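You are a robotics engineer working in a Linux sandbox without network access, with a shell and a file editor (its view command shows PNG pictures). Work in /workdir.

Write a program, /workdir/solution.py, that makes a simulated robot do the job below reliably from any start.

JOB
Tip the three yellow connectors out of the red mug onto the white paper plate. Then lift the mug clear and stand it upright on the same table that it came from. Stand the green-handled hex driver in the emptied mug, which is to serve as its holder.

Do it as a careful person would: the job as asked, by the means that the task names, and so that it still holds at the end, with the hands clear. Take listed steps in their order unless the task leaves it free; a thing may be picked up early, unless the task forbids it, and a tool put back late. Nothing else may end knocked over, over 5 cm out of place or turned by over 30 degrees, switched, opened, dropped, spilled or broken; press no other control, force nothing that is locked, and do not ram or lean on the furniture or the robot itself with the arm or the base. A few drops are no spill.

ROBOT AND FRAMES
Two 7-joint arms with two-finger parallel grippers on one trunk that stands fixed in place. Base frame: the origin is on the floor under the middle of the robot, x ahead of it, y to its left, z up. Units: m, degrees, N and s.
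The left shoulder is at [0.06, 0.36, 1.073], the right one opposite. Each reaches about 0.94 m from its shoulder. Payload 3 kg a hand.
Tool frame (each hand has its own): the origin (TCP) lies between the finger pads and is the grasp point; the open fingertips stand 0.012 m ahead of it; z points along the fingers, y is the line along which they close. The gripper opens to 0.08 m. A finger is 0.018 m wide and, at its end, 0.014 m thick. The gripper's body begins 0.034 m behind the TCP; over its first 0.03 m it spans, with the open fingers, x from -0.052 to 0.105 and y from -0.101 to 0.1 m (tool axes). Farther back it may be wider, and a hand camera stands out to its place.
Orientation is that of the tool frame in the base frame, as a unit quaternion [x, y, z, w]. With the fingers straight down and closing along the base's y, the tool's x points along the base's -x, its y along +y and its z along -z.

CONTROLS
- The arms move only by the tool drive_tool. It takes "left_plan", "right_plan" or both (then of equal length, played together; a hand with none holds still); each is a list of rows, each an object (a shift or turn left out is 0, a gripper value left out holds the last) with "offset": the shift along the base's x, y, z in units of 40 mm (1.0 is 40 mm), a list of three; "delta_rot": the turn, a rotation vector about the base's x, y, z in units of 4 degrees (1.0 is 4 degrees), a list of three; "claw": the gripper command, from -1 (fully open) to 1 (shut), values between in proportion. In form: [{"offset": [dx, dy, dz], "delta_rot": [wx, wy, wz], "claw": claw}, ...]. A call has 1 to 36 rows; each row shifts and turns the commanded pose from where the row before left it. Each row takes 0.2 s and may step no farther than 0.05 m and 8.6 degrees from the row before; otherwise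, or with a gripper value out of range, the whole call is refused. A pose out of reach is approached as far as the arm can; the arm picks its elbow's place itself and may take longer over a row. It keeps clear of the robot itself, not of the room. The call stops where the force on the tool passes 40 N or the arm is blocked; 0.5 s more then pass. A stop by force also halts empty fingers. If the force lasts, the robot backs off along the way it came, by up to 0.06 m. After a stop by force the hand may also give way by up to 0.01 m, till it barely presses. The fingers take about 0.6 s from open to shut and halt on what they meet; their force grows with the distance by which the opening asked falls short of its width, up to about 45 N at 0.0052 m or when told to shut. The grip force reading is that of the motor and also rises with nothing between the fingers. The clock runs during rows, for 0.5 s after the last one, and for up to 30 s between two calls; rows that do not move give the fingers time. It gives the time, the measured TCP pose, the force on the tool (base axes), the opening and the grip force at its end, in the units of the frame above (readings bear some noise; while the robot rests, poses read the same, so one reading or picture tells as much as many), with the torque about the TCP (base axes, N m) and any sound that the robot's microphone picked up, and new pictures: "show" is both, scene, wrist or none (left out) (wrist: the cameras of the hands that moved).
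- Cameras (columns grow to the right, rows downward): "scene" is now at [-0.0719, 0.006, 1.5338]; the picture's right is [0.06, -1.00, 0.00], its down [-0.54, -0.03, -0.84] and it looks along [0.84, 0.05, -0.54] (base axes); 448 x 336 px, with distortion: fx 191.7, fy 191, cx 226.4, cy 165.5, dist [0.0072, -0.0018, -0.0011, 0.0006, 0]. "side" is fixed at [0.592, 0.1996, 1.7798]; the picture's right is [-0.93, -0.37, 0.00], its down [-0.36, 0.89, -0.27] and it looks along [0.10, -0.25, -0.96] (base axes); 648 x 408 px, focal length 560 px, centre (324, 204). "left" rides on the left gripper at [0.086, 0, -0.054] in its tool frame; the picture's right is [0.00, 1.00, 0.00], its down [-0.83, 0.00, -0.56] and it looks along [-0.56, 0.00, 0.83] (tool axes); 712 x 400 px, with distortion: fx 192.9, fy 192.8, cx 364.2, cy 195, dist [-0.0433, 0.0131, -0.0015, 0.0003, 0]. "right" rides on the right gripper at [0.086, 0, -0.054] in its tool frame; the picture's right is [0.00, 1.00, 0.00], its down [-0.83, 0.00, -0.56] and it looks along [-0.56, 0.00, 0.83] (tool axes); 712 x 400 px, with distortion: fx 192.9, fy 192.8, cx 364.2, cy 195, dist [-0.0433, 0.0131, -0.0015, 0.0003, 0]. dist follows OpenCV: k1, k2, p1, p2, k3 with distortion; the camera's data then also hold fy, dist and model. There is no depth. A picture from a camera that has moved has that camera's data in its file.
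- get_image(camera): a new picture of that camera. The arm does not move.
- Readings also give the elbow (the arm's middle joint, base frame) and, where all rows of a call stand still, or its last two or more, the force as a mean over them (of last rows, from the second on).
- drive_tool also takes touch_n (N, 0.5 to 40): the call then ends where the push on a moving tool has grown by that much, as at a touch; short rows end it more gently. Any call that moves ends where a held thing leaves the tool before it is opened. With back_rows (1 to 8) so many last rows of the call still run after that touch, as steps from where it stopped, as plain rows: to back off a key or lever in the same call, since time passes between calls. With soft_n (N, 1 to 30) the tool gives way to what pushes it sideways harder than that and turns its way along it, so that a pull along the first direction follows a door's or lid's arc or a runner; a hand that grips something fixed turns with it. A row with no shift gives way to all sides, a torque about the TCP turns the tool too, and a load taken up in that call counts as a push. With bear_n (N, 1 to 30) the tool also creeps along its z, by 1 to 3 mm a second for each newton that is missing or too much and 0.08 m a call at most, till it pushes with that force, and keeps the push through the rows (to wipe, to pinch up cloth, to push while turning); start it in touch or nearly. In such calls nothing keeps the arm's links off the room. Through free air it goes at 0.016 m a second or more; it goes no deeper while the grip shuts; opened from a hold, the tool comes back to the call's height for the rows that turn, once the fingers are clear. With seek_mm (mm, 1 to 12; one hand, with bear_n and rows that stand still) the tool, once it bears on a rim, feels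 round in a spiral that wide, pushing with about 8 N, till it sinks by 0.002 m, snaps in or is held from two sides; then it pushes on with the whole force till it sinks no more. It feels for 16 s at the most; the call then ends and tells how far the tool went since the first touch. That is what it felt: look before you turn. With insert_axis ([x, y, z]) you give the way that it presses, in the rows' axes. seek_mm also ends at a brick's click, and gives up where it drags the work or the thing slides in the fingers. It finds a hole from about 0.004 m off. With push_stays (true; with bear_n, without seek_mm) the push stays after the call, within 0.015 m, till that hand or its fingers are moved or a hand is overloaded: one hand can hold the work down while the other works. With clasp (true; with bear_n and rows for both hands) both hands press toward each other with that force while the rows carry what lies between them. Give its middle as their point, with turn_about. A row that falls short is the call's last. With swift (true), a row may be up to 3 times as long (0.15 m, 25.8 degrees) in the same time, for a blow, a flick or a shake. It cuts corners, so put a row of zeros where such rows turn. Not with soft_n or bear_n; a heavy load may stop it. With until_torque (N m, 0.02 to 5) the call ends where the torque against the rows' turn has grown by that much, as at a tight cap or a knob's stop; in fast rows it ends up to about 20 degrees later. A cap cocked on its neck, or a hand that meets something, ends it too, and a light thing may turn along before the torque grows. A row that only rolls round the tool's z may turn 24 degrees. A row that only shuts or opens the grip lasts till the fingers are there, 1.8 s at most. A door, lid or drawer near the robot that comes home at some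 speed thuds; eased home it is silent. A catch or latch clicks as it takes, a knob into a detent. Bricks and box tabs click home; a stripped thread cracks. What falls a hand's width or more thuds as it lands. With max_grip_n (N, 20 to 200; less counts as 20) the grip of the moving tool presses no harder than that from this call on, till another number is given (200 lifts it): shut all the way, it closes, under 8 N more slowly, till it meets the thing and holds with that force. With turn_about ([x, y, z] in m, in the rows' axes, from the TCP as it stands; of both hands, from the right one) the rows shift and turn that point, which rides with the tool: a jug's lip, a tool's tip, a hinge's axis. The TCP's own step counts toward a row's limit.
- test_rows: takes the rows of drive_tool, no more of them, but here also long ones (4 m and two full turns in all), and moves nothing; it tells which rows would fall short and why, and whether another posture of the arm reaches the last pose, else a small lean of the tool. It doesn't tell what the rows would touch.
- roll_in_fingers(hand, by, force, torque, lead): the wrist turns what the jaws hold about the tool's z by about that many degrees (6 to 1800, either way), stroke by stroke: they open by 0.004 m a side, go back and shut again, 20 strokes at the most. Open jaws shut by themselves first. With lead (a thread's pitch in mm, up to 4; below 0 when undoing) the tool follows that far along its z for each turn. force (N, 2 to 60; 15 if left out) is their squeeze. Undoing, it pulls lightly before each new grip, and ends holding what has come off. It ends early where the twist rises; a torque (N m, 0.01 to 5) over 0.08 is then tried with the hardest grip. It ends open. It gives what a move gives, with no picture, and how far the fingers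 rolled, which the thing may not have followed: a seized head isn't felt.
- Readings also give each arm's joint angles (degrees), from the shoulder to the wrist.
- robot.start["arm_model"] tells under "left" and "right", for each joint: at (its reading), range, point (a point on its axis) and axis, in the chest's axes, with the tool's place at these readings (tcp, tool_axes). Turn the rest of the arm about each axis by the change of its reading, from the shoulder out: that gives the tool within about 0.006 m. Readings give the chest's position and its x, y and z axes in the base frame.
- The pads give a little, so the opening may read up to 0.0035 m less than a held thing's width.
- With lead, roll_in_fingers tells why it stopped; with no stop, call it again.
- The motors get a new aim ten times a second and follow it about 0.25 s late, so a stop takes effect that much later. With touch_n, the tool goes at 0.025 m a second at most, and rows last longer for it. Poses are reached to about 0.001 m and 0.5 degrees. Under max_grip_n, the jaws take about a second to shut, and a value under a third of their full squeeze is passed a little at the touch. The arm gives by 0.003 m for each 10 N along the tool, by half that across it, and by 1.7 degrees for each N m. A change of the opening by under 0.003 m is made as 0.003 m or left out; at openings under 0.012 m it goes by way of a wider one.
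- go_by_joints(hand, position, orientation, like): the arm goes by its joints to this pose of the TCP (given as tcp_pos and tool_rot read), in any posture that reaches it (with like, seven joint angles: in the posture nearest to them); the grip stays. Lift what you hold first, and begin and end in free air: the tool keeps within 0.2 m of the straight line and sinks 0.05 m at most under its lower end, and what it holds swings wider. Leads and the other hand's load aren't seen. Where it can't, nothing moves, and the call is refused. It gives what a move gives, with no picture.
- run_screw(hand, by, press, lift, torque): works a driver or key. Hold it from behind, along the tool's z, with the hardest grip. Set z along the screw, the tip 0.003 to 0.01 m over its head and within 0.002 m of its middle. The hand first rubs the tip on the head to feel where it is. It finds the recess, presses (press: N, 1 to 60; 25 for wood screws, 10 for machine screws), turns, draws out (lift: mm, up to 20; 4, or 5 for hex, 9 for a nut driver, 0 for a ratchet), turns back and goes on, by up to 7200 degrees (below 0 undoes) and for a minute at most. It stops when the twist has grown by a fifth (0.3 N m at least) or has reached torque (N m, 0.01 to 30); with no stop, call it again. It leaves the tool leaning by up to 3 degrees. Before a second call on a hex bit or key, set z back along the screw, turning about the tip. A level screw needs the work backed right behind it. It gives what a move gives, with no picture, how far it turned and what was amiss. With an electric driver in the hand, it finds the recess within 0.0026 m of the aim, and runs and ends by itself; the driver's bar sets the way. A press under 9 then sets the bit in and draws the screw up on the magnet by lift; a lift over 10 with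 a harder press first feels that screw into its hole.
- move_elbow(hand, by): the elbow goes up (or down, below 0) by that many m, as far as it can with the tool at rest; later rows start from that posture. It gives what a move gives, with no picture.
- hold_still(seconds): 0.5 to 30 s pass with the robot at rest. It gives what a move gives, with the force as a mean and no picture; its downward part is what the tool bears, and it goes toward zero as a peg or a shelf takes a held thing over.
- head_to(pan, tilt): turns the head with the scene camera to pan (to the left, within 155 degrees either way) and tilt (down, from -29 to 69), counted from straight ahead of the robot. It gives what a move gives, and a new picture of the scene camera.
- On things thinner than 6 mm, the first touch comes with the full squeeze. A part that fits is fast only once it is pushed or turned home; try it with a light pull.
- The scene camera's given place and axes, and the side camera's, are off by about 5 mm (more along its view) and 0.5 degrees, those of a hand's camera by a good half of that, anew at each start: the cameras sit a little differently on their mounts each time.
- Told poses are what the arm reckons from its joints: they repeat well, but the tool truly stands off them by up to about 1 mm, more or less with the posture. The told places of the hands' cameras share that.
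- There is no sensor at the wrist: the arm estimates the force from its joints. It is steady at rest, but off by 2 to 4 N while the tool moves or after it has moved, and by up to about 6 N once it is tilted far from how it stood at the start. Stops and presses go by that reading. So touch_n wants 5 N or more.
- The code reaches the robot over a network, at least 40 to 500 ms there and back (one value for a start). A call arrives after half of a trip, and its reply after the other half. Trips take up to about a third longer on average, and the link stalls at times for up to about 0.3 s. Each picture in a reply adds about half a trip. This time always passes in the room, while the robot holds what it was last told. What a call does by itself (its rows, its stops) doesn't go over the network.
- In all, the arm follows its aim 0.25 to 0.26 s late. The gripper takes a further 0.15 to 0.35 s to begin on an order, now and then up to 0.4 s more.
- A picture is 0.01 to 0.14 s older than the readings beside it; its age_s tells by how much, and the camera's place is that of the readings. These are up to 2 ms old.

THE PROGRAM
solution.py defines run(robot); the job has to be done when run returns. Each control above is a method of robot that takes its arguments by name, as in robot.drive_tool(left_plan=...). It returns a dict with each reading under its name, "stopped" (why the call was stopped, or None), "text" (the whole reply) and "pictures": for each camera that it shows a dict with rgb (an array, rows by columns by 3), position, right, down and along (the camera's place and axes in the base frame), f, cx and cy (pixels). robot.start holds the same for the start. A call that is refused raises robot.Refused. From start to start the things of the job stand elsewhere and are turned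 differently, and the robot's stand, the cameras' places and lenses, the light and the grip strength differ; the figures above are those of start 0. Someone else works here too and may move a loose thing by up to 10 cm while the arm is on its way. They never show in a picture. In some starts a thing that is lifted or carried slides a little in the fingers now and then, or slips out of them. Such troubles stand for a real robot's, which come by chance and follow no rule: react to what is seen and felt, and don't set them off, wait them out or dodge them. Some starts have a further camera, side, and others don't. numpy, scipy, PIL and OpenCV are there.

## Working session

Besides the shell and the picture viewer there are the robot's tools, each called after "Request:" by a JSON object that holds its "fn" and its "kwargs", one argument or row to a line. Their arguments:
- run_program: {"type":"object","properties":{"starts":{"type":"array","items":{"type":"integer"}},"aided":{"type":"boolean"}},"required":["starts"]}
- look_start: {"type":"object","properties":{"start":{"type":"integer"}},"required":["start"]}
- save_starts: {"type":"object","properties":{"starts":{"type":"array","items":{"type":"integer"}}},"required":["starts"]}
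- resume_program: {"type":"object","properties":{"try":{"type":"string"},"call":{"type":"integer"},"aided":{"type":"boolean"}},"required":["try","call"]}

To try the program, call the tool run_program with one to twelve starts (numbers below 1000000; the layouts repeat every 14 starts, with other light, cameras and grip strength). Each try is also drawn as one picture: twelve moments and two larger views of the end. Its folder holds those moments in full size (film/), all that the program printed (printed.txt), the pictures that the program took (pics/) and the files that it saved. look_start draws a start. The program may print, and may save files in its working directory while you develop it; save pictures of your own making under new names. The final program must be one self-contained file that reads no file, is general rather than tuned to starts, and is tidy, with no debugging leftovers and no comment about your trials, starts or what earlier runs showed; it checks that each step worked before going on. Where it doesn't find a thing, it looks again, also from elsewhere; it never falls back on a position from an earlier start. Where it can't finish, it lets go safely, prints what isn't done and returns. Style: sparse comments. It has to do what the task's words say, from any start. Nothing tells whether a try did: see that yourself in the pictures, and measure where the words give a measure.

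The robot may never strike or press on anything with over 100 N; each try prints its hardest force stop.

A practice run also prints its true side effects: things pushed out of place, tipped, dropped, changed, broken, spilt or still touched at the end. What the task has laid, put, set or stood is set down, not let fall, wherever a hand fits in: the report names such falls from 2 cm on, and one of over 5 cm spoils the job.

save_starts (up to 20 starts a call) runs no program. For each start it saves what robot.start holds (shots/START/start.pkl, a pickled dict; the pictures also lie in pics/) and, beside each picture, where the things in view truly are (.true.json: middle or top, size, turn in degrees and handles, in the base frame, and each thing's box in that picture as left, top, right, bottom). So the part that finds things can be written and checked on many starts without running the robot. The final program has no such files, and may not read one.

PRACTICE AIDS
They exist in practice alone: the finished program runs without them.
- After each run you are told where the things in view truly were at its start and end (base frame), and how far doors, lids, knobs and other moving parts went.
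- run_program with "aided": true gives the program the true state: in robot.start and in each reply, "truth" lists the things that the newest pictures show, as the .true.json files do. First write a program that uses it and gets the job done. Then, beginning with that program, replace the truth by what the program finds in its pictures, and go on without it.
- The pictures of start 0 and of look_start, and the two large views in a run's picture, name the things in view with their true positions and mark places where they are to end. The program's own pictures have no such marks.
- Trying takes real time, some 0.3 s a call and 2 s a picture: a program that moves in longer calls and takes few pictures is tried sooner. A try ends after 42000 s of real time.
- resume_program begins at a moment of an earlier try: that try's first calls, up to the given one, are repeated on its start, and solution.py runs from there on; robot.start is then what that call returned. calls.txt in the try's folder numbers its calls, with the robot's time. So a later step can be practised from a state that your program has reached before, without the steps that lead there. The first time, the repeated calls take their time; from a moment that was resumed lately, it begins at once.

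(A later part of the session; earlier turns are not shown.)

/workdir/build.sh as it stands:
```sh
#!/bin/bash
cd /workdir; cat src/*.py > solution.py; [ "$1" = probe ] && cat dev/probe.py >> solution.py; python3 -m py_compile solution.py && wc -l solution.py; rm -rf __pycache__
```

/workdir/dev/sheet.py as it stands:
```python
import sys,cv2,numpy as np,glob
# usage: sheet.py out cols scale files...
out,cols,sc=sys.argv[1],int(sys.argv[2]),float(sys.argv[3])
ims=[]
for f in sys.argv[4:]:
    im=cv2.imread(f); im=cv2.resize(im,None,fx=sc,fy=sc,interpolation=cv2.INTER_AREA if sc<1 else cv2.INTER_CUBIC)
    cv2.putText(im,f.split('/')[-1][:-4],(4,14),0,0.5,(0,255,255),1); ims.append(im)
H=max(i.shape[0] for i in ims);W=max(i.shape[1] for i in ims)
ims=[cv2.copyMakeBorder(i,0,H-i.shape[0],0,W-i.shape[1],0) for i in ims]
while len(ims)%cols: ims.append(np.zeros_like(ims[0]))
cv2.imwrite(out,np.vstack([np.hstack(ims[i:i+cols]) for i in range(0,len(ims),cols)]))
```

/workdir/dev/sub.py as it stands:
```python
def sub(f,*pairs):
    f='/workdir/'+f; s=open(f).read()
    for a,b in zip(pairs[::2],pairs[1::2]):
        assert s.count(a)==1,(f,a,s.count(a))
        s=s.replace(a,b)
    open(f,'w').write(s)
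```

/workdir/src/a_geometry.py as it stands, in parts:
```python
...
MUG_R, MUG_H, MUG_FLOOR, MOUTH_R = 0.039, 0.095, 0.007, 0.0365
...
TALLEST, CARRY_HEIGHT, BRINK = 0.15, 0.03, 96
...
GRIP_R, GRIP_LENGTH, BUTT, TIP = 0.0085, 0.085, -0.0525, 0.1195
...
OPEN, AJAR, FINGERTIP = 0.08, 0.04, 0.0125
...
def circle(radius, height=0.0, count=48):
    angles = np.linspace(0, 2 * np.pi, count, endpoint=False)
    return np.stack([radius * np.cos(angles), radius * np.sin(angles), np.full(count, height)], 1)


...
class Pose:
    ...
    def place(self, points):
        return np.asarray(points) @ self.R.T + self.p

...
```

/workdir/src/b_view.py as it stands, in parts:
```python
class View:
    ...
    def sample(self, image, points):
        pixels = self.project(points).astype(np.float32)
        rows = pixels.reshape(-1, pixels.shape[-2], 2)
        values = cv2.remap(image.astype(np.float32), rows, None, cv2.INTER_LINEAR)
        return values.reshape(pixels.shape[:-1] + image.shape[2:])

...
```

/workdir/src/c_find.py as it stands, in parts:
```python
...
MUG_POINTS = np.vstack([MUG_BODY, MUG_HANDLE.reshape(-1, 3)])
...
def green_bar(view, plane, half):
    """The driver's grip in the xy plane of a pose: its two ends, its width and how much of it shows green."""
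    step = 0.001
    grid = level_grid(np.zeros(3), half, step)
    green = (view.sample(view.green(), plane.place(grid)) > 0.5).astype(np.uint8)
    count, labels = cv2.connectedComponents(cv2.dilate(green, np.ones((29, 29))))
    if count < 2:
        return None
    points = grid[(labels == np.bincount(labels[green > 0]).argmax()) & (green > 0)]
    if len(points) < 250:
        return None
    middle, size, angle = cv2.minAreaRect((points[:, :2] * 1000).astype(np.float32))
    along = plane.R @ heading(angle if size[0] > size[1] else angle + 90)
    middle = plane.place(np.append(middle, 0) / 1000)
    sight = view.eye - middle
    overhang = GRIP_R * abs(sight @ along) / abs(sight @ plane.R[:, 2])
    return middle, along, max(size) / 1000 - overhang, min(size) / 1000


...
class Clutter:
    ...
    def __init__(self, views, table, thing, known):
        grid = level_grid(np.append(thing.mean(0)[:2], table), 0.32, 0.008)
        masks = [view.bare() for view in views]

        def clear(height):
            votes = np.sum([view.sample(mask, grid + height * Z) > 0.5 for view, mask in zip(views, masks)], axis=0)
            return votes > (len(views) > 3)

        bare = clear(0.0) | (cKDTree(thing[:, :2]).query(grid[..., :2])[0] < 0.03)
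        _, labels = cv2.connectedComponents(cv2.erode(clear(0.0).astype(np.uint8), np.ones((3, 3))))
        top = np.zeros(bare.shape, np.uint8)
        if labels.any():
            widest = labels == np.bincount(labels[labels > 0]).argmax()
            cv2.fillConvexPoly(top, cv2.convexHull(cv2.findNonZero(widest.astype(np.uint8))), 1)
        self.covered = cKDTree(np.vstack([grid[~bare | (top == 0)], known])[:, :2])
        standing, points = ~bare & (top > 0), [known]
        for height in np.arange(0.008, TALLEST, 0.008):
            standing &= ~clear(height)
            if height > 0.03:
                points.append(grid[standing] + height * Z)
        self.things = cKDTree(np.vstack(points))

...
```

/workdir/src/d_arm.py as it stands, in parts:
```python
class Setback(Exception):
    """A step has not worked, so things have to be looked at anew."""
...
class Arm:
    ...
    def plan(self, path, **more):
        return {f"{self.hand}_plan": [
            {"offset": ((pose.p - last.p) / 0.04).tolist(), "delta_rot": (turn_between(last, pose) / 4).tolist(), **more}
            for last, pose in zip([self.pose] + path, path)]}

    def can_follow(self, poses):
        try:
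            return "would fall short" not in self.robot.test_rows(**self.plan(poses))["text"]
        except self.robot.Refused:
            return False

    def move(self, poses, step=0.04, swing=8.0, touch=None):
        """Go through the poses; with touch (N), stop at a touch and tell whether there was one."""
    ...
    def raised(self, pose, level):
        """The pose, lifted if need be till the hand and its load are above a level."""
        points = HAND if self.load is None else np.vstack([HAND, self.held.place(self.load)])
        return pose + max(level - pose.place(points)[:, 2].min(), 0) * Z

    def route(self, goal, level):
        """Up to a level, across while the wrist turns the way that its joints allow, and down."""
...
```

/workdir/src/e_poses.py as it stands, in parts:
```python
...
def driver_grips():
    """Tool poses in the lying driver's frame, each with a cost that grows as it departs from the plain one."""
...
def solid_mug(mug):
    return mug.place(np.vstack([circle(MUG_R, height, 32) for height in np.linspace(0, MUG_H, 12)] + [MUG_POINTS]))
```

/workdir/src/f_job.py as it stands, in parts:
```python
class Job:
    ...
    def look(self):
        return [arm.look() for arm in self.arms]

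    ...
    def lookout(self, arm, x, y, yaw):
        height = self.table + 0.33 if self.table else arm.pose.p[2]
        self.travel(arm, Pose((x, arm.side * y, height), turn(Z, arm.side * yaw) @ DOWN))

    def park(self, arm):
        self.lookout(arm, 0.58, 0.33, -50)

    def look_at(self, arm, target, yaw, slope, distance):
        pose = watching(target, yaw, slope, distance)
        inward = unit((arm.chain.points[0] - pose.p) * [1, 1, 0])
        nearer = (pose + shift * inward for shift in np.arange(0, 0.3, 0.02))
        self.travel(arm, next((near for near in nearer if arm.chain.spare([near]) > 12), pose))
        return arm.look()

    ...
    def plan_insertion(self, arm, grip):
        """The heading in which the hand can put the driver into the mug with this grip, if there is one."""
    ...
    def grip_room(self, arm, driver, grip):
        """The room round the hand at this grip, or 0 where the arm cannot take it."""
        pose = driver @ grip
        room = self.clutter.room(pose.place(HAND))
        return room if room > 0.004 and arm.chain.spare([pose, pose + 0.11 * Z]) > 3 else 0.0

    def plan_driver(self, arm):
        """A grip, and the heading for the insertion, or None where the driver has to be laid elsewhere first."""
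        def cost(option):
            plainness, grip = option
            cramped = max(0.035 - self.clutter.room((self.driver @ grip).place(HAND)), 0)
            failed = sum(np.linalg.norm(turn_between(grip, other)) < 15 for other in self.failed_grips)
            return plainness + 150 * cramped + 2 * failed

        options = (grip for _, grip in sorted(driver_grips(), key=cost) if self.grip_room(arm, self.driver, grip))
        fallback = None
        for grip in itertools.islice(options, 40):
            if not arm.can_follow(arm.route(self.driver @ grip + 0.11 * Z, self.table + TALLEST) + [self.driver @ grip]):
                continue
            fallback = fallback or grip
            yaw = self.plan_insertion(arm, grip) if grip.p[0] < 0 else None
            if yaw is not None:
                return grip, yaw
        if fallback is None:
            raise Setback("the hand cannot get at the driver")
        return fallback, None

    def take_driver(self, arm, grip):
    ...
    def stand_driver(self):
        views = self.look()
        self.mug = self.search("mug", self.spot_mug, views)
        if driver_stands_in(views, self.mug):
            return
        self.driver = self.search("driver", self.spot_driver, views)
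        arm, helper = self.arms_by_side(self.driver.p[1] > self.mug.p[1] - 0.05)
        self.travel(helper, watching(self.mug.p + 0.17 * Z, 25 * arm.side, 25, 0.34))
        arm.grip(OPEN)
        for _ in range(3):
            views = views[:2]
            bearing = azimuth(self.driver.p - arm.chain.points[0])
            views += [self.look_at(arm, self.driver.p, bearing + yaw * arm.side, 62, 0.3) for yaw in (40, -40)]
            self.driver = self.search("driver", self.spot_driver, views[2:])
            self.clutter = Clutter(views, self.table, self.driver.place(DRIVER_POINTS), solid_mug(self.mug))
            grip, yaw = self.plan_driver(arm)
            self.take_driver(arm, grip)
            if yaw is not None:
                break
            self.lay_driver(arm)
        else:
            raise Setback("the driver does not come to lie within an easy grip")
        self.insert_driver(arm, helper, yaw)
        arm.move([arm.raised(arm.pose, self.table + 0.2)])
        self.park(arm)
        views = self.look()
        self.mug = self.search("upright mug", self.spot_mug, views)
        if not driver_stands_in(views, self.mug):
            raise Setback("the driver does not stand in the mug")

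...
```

View /workdir/view/s.png

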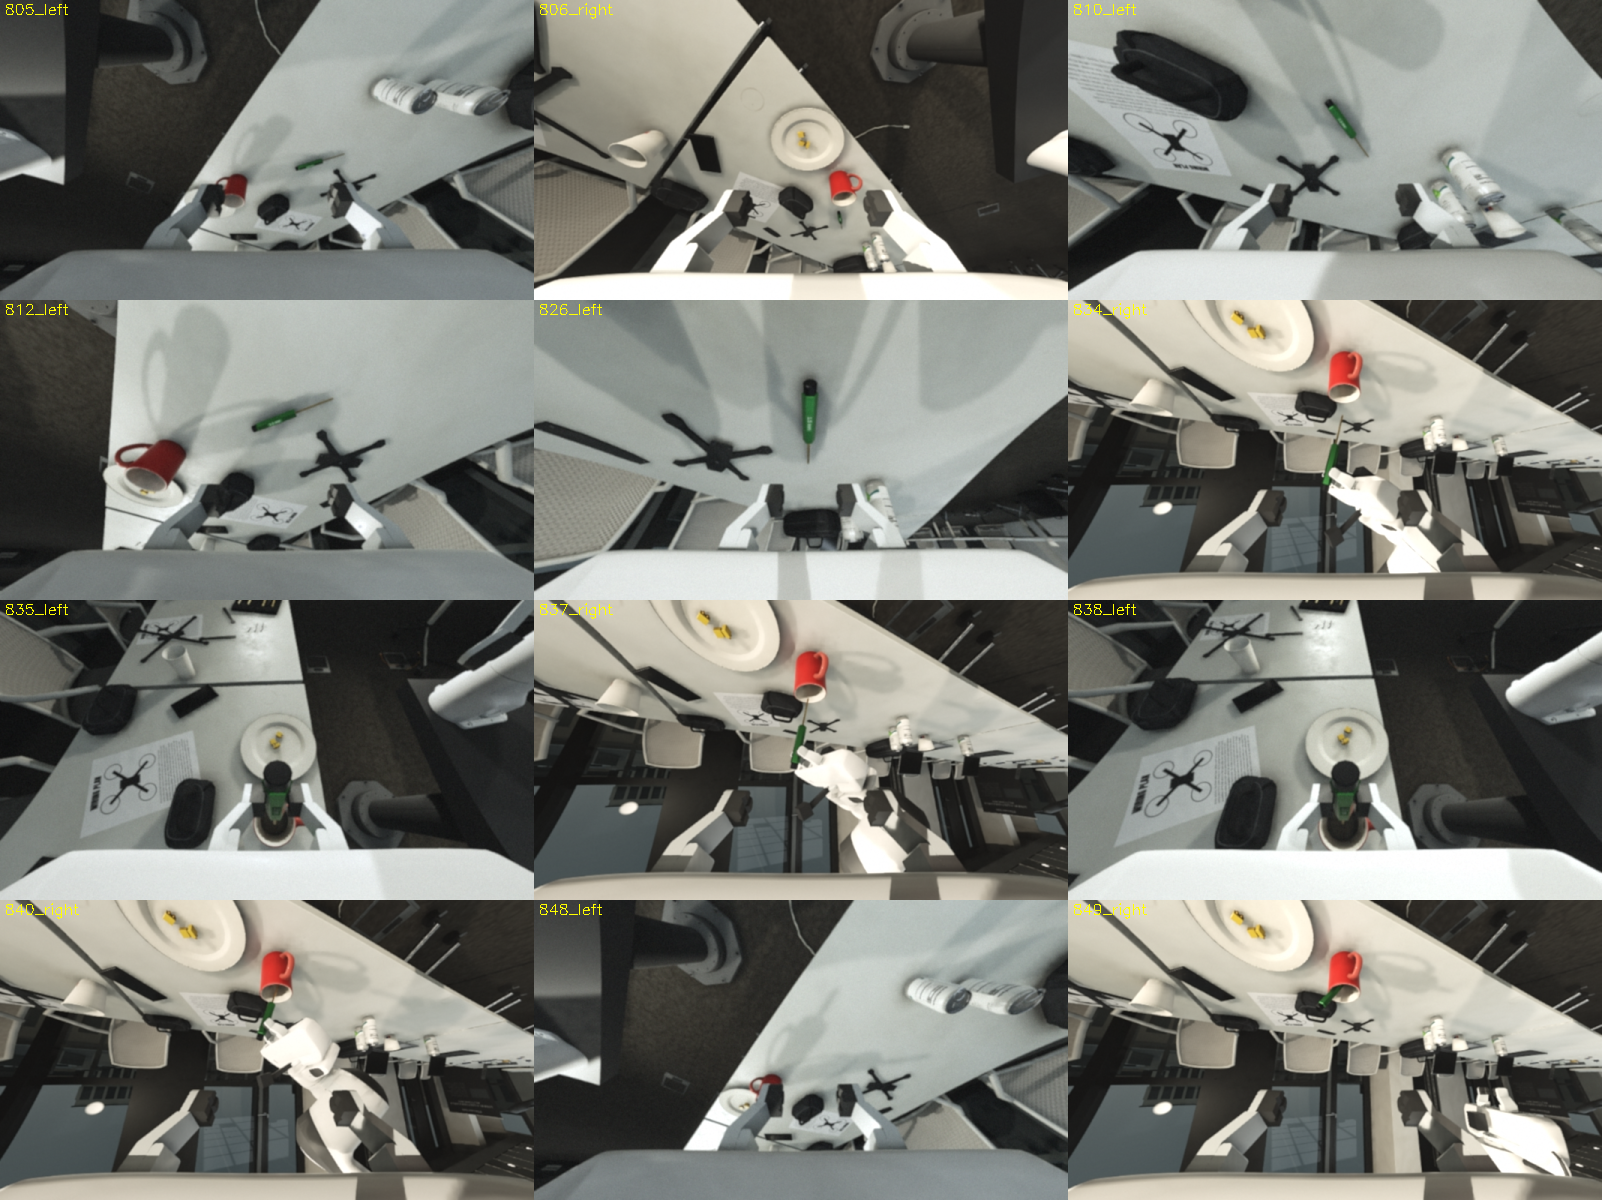

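```bash
cd /workdir; grep -B1 "held thing" runs/009_start12/log.txt | cut -c1-150; cd dev; python3 - <<'E'
from sub import sub
sub('src/c_find.py','''    overhang = GRIP_R * abs(sight @ along) / abs(sight @ plane.R[:, 2])
    return middle, along, max(size) / 1000 - overhang, min(size) / 1000''','''    overhang = GRIP_R * (sight @ along) / abs(sight @ plane.R[:, 2])
    return middle + 0.6 * overhang * along, along, max(size) / 1000 - abs(overhang), min(size) / 1000''',
'''            votes = np.sum([view.sample(mask, grid + height * Z) > 0.5 for view, mask in zip(views, masks)], axis=0)
            return votes > (len(views) > 3)

        bare = clear(0.0) | (cKDTree(thing[:, :2]).query(grid[..., :2])[0] < 0.03)
''','''            votes, voters = np.sum([view.sample(mask, grid + height * Z) > 0.5 for view, mask in zip(views, masks)],
                                   axis=0).transpose(2, 0, 1)
            return 3 * votes > voters

        bare = clear(0.0) | (cKDTree(np.vstack([thing, known])[:, :2]).query(grid[..., :2])[0] < 0.035)
''','masks = [view.bare() for view in views]','masks = [np.dstack([view.bare(), view.open]) for view in views]')
sub('src/e_poses.py','''    return mug.place(np.vstack([circle(MUG_R, height, 32) for height in np.linspace(0, MUG_H, 12)] + [MUG_POINTS]))''',
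'''    rings = [circle(MUG_R, height, 32) for height in np.linspace(0, MUG_H, 12)]
    return mug.place(np.vstack(rings + [MUG_POINTS, np.zeros(3)]))''')
sub('src/f_job.py','''        options = (grip for _, grip in sorted(driver_grips(), key=cost) if self.grip_room(arm, self.driver, grip))
        fallback = None
        for grip in itertools.islice(options, 40):
            if not arm.can_follow(arm.route(self.driver @ grip + 0.11 * Z, self.table + TALLEST) + [self.driver @ grip]):
                continue
            fallback = fallback or grip
            yaw = self.plan_insertion(arm, grip) if grip.p[0] < 0 else None
            if yaw is not None:
                return grip, yaw
        if fallback is None:
            raise Setback("the hand cannot get at the driver")
        return fallback, None
''','''        grips = [grip for _, grip in sorted(driver_grips(), key=cost) if self.grip_room(arm, self.driver, grip)]
        direct = ((grip, self.plan_insertion(arm, grip)) for grip in grips[:60] if grip.p[0] < 0)
        for grip, yaw in itertools.chain((plan for plan in direct if plan[1] is not None), ((grip, None) for grip in grips)):
            if arm.can_follow(arm.route(self.driver @ grip + 0.11 * Z, self.table + TALLEST) + [self.driver @ grip]):
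                return grip, yaw
        raise Setback("the hand cannot get at the driver")
''','''        arm.move([arm.raised(arm.pose, self.table + 0.2)])
        self.park(arm)
        views = self.look()
''','''        arm.move([arm.raised(arm.pose, self.table + 0.2)])
        arm.grip(OPEN)
        views = [self.look_at(arm, self.mug.p + MUG_H * Z, -60 * arm.side, 55, 0.3), helper.look()]
''','''        self.lookout(arm, 0.58, 0.33, -50)''','''        self.lookout(arm, 0.6, 0.3, -40)''')
E
cd ..; ./build.sh probe
```

```text
168s c204 take_driver w 0.0163 [792, 138, 777] yaw 73 tilt -0 | err [3, 6, -2] true yaw 74.0 tilt 0 
169s c205   STOP stopped in row 5 (left hand): the held thing left the tool; the commanded pose is now the measured o
--
245s c320   STOP stopped in row 8 (left hand): the force on the tool changed by as much as was asked; the commanded p
248s c323   STOP stopped in row 3 (left hand): the held thing left the tool; the commanded pose is now the measured o
--
322s c442 take_driver w 0.0163 [775, 134, 777] yaw -2 tilt 0 | err [6, -1, -2] true yaw -2.0 tilt 0 
325s c444   STOP stopped in row 6 (left hand): the held thing left the tool; the commanded pose is now the measured o
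--
513s c744 take_driver w 0.0163 [776, 130, 777] yaw -3 tilt 0 | err [5, -1, -2] true yaw -3.0 tilt 0 
514s c745   STOP stopped in row 5 (left hand): the held thing left the tool; the commanded pose is now the measured o
1095 solution.py
```

Request:
{"fn": "run_program", "kwargs": {
  "starts": [2,12,3,5],
  "aided": true
}}

```text
start 2: the program ran to its end; ended at 135 s after 72 calls; force stops 0; side effects: none; picture: runs/010_start2/film.png
truly, at the start (base frame, m): mug middle [0.642, 0.02, 0.787], turned 180.0 degrees; paper plate middle [0.676, -0.209, 0.749], turned 0.0 degrees; power connector middle [0.646, 0.012, 0.751], turned 0.0 degrees; power connector middle [0.674, 0.012, 0.751], turned 0.0 degrees; power connector middle [0.66, 0.035, 0.751], turned 0.0 degrees; second window-side table top top [0.925, 0.363, 0.74], turned -88.0 degrees; hex driver middle [0.818, 0.191, 0.748], turned 125.0 degrees
truly, at the end (base frame, m): mug middle [0.642, 0.021, 0.787], turned -180.0 degrees; paper plate middle [0.676, -0.209, 0.749], turned 0.0 degrees; power connector middle [0.694, -0.218, 0.753], turned -99.0 degrees; power connector middle [0.673, -0.232, 0.749], turned 88.0 degrees; power connector middle [0.652, -0.265, 0.749], turned -160.0 degrees; second window-side table top top [0.925, 0.363, 0.74], turned -88.0 degrees; hex driver middle [0.66, 0.006, 0.82], turned 89.0 degrees; tool pouch middle [0.887, -0.027, 0.791], turned 90.0 degrees

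start 12: the program ran to its end; ended at 116 s after 68 calls; force stops 0; side effects: none; picture: runs/010_start12/film.png
truly, at the start (base frame, m): mug middle [0.642, -0.03, 0.787], turned 180.0 degrees; paper plate middle [0.7, -0.296, 0.749], turned -90.0 degrees; power connector middle [0.646, -0.038, 0.751], turned 0.0 degrees; power connector middle [0.674, -0.038, 0.751], turned 0.0 degrees; power connector middle [0.66, -0.015, 0.751], turned 0.0 degrees; second window-side table top top [0.925, 0.313, 0.74], turned -88.0 degrees; hex driver middle [0.837, 0.125, 0.748], turned 43.0 degrees; tool pouch middle [0.887, -0.077, 0.791], turned 90.0 degrees
truly, at the end (base frame, m): mug middle [0.64, -0.029, 0.787], turned 180.0 degrees; paper plate middle [0.7, -0.296, 0.749], turned -90.0 degrees; power connector middle [0.723, -0.303, 0.749], turned 85.0 degrees; power connector middle [0.707, -0.302, 0.753], turned 84.0 degrees; power connector middle [0.67, -0.323, 0.749], turned 74.0 degrees; second window-side table top top [0.925, 0.313, 0.74], turned -88.0 degrees; hex driver middle [0.659, -0.044, 0.82], turned 89.0 degrees; tool pouch middle [0.887, -0.077, 0.791], turned 90.0 degrees

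start 3: the program ran to its end; ended at 217 s after 114 calls; force stops 0; side effects: none; picture: runs/010_start3/film.png
truly, at the start (base frame, m): mug middle [0.642, 0.07, 0.787], turned 180.0 degrees; paper plate middle [0.664, -0.185, 0.749], turned 85.0 degrees; power connector middle [0.646, 0.062, 0.751], turned 0.0 degrees; power connector middle [0.674, 0.062, 0.751], turned 0.0 degrees; power connector middle [0.66, 0.085, 0.751], turned 0.0 degrees; second window-side table top top [0.925, 0.413, 0.74], turned -88.0 degrees; hex driver middle [0.813, 0.389, 0.748], turned 129.0 degrees
truly, at the end (base frame, m): mug middle [0.643, 0.069, 0.787], turned 177.0 degrees; paper plate middle [0.664, -0.185, 0.749], turned 85.0 degrees; power connector middle [0.665, -0.162, 0.749], turned -87.0 degrees; power connector middle [0.682, -0.205, 0.749], turned 88.0 degrees; power connector middle [0.639, -0.194, 0.749], turned 88.0 degrees; second window-side table top top [0.925, 0.413, 0.74], turned -88.0 degrees; hex driver middle [0.67, 0.057, 0.821], turned 121.0 degrees; tool pouch middle [0.887, 0.023, 0.791], turned 90.0 degrees
Setback: it slipped out of the fingers
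Setback: it slipped out of the fingers

start 5: the program ran to its end; ended at 120 s after 68 calls; force stops 0; side effects: none; picture: runs/010_start5/film.png
truly, at the start (base frame, m): mug middle [0.642, -0.03, 0.787], turned 180.0 degrees; paper plate middle [0.669, -0.229, 0.749], turned 95.0 degrees; power connector middle [0.646, -0.038, 0.751], turned 0.0 degrees; power connector middle [0.674, -0.038, 0.751], turned 0.0 degrees; power connector middle [0.66, -0.015, 0.751], turned 0.0 degrees; second window-side table top top [0.925, 0.313, 0.74], turned -88.0 degrees; hex driver middle [0.621, 0.374, 0.748], turned -4.0 degrees
truly, at the end (base frame, m): mug middle [0.643, -0.031, 0.787], turned 179.0 degrees; paper plate middle [0.669, -0.229, 0.749], turned 95.0 degrees; power connector middle [0.649, -0.286, 0.749], turned 158.0 degrees; power connector middle [0.653, -0.215, 0.749], turned -100.0 degrees; power connector middle [0.676, -0.273, 0.749], turned 178.0 degrees; second window-side table top top [0.925, 0.313, 0.74], turned -88.0 degrees; hex driver middle [0.661, -0.046, 0.82], turned 88.0 degrees; tool pouch middle [0.887, -0.077, 0.791], turned 90.0 degrees
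```

```bash
cd /workdir; grep -v "yellow_in\|changed by as" runs/010_start3/log.txt | cut -c1-190; grep -h "plan_driver\|take_driver" runs/010_start{2,12,5}/log.txt | cut -c1-190
```

```text
0s c2 spot_mug [662, 67, 737] yaw 0 tilt 0 | err [1, -3, -3] true yaw 180.0 tilt 0 
0s c2 find_plate [666, -187, 737] err [2, -2] score 0.73 
0s c2 spot_driver [838, 364, 745] yaw 132 tilt -0 | err [3, 0, -3] true yaw 129.0 tilt 0 
0s c2 plan_pour ('right', 'p [-65, 0, 71] z [ 0.82  0.   -0.57] x [0.57 0.   0.82]', -90, 0.5) 
12s c6 spot_mug [660, 70, 737] yaw 1 tilt 0 | err [-1, 0, -3] true yaw 180.0 tilt 0 
21s c10 take_mug table 0.7368 w 0.0139 
21s c11 fit_held_mug ov 0.82 tcp in mug [-65, -1, 70] [657, 69, 765] yaw -0 tilt 2 | err [-1, -1, -1] true yaw -180.0 tilt 4 
21s c11 find_plate [664, -183, 737] err [0, 2] score 0.75 
24s c13 fit_held_mug ov 0.83 tcp in mug [-64, 0, 70] [662, -7, 767] yaw -33 tilt 0 | err [-2, 0, 0] true yaw 147.0 tilt 2 
24s c13 find_plate [666, -183, 737] err [2, 2] score 0.73 
31s c15 fit_held_mug ov 0.83 tcp in mug [-71, 1, 70] [669, -49, 808] yaw 65 tilt 94 | err [0, -1, 0] true yaw -100.0 tilt 96 
33s c17 fit_held_mug ov 0.84 tcp in mug [-71, 2, 71] [666, -54, 829] yaw 91 tilt 105 | err [0, -1, 1] true yaw -85.0 tilt 106 
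38s c19 fit_held_mug ov 0.73 tcp in mug [-71, 2, 71] [667, -74, 848] yaw 87 tilt 120 | err [-1, -1, 1] true yaw -88.0 tilt 121 
38s c19 pour done (1.6)
45s c21 spot_driver None 
45s c21 free_spot [0, 0, 0] 
48s c23 fit_held_mug ov 0.88 tcp in mug [-71, 3, 72] [641, 67, 750] yaw 1 tilt 15 | err [-1, -1, 0] true yaw 178.0 tilt 16 
56s c27 let_go z 0.8134 [('mug', [0.643, 0.069, 0.787], 0), ('hex driver', [0.813, 0.389, 0.748], 0)] 
56s c27 put_mug done 
57s c30 spot_mug [661, 68, 737] yaw -2 tilt 0 | err [-1, 0, -3] true yaw 177.0 tilt 0 
57s c30 empty_mug done (4.5)
65s c33 find_plate [664, -187, 737] err [0, -2] score 0.76 
65s c33 find_connectors [([2, 22], 1), ([20, -20], 1), ([-24, -8], 1)] true [[1, 25, 12], [18, -18, 12], [-25, -7, 12]] 
65s c33 check_connectors done 
65s c35 spot_mug [662, 68, 737] yaw -6 tilt 0 | err [0, 1, -3] true yaw 177.0 tilt 0 
65s c35 driver_stands_in False 
65s c35 spot_driver [834, 364, 745] yaw 130 tilt -0 | err [-1, 0, -3] true yaw 129.0 tilt 0 
77s c41 spot_driver [833, 364, 745] yaw 130 tilt -0 | err [-1, 1, -3] true yaw 129.0 tilt 0 
77s c42 plan_driver p [-10, 0, 7] z [-0.24  0.04 -0.97] x [-0.96  0.17  0.24] yaw -120 room 0.037 spare 13 (2.3)
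98s c51   STOP stopped in row 3 (left hand): the held thing left the tool; the commanded pose is now the measured o
98s c51 take_driver SETBACK it slipped out of the fingers
98s c51 stand_driver SETBACK it slipped out of the fingers
111s c56 clear_hands done 
111s c58 spot_mug [662, 65, 737] yaw -1 tilt 0 | err [0, -3, -3] true yaw 177.0 tilt 0 
111s c58 driver_stands_in False 
111s c58 spot_driver [837, 367, 745] yaw 127 tilt -0 | err [-1, 1, -3] true yaw 126.0 tilt 0 
123s c64 spot_driver [837, 367, 745] yaw 126 tilt -0 | err [-1, 1, -3] true yaw 126.0 tilt 0 
123s c65 plan_driver p [-26, 0, 6] z [-0.07  0.01 -1.  ] x [-0.98  0.17  0.07] yaw -60 room 0.031 spare 5 (1.9)
144s c74   STOP stopped in row 3 (left hand): the held thing left the tool; the commanded pose is now the measured o
144s c74 take_driver SETBACK it slipped out of the fingers
144s c74 stand_driver SETBACK it slipped out of the fingers
157s c79 clear_hands done 
157s c81 spot_mug [662, 66, 737] yaw -1 tilt 0 | err [0, -3, -3] true yaw 177.0 tilt 0 
157s c81 driver_stands_in False 
157s c81 spot_driver [844, 369, 745] yaw 118 tilt -0 | err [0, 1, -3] true yaw 116.0 tilt 0 
169s c87 spot_driver [844, 368, 745] yaw 117 tilt -0 | err [0, 0, -3] true yaw 116.0 tilt 0 
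169s c88 plan_driver p [-26, 0, 6] z [-0.07  0.   -1.  ] x [-1.    0.    0.07] yaw -60 room 0.029 spare 4 (1.9)
190s c97 take_driver w 0.0165 [844, 373, 776] yaw 117 tilt -0 | err [-1, 4, -3] true yaw 117.0 tilt 0 
194s c99 measure_held_driver tip in tool [-144, 0, 3] [674, 43, 1000] yaw 120 tilt 80 | err [0, -1, -2] true yaw 121.0 tilt 80 
194s c100 spot_mug [666, 67, 737] yaw -3 tilt 0 | err [4, -1, -3] true yaw 177.0 tilt 0 
196s c102 measure_held_driver tip in tool [-143, 0, 8] [680, 45, 963] yaw 117 tilt 80 | err [2, -3, -2] true yaw 119.0 tilt 78 
196s c103 spot_mug [666, 67, 737] yaw -3 tilt 0 | err [4, -1, -3] true yaw 177.0 tilt 0 
200s c105 measure_held_driver tip in tool [-142, 0, 5] [678, 46, 902] yaw 121 tilt 71 | err [1, -3, -1] true yaw 121.0 tilt 71 
208s c109 let_go z 0.8808 [('mug', [0.643, 0.069, 0.787], 0), ('hex driver', [0.67, 0.057, 0.821], 58)] 
208s c109 insert_driver done 
217s c114 spot_mug [662, 67, 737] yaw -1 tilt 0 | err [0, -2, -3] true yaw 177.0 tilt 0 
217s c114 driver_stands_in True 
217s c114 stand_driver done (3.5)
217s c114 END
82s c46 plan_driver p [-10, 2, 11] z [-0.19 -0.19 -0.96] x [-0.92 -0.3   0.24] yaw -90 room 0.032 spare 8 (2.3)
104s c55 take_driver w 0.0163 [832, 166, 774] yaw 145 tilt 3 | err [-4, 4, -7] true yaw 145.0 tilt 7 
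72s c42 plan_driver p [-12, 0, 6] z [-0.07 -0.02 -1.  ] x [-0.94 -0.34  0.07] yaw -90 room 0.021 spare 10 (1.7)
91s c51 take_driver w 0.0163 [812, 106, 775] yaw 63 tilt 0 | err [0, 0, -3] true yaw 64.0 tilt 0 
76s c42 plan_driver p [-13, 0, 6] z [ 0.14  0.   -0.99] x [-0.99  0.   -0.14] yaw -90 room 0.060 spare 38 (1.2)
93s c51 take_driver w 0.0166 [593, 376, 774] yaw -4 tilt 0 | err [6, -1, -4] true yaw -4.0 tilt 0 
```

View /workdir/runs/010_start3/film.png

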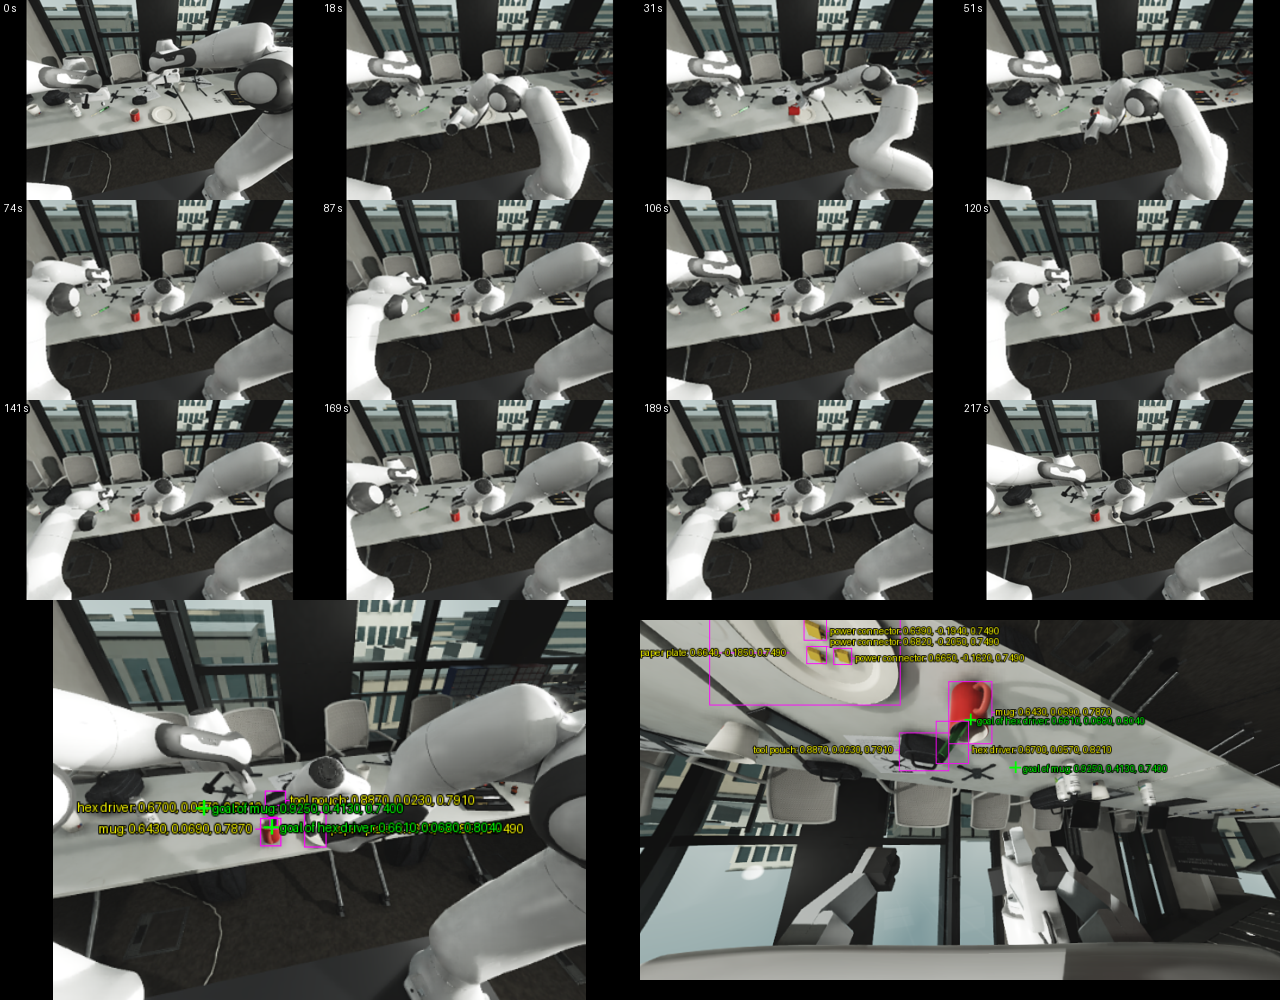

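```bash
cd /workdir; python3 dev/sheet.py view/s.png 4 0.8 runs/010_start3/clutter*.png runs/010_start5/clutter*.png runs/010_start2/clutter*.png
```

```text
(no output)
```

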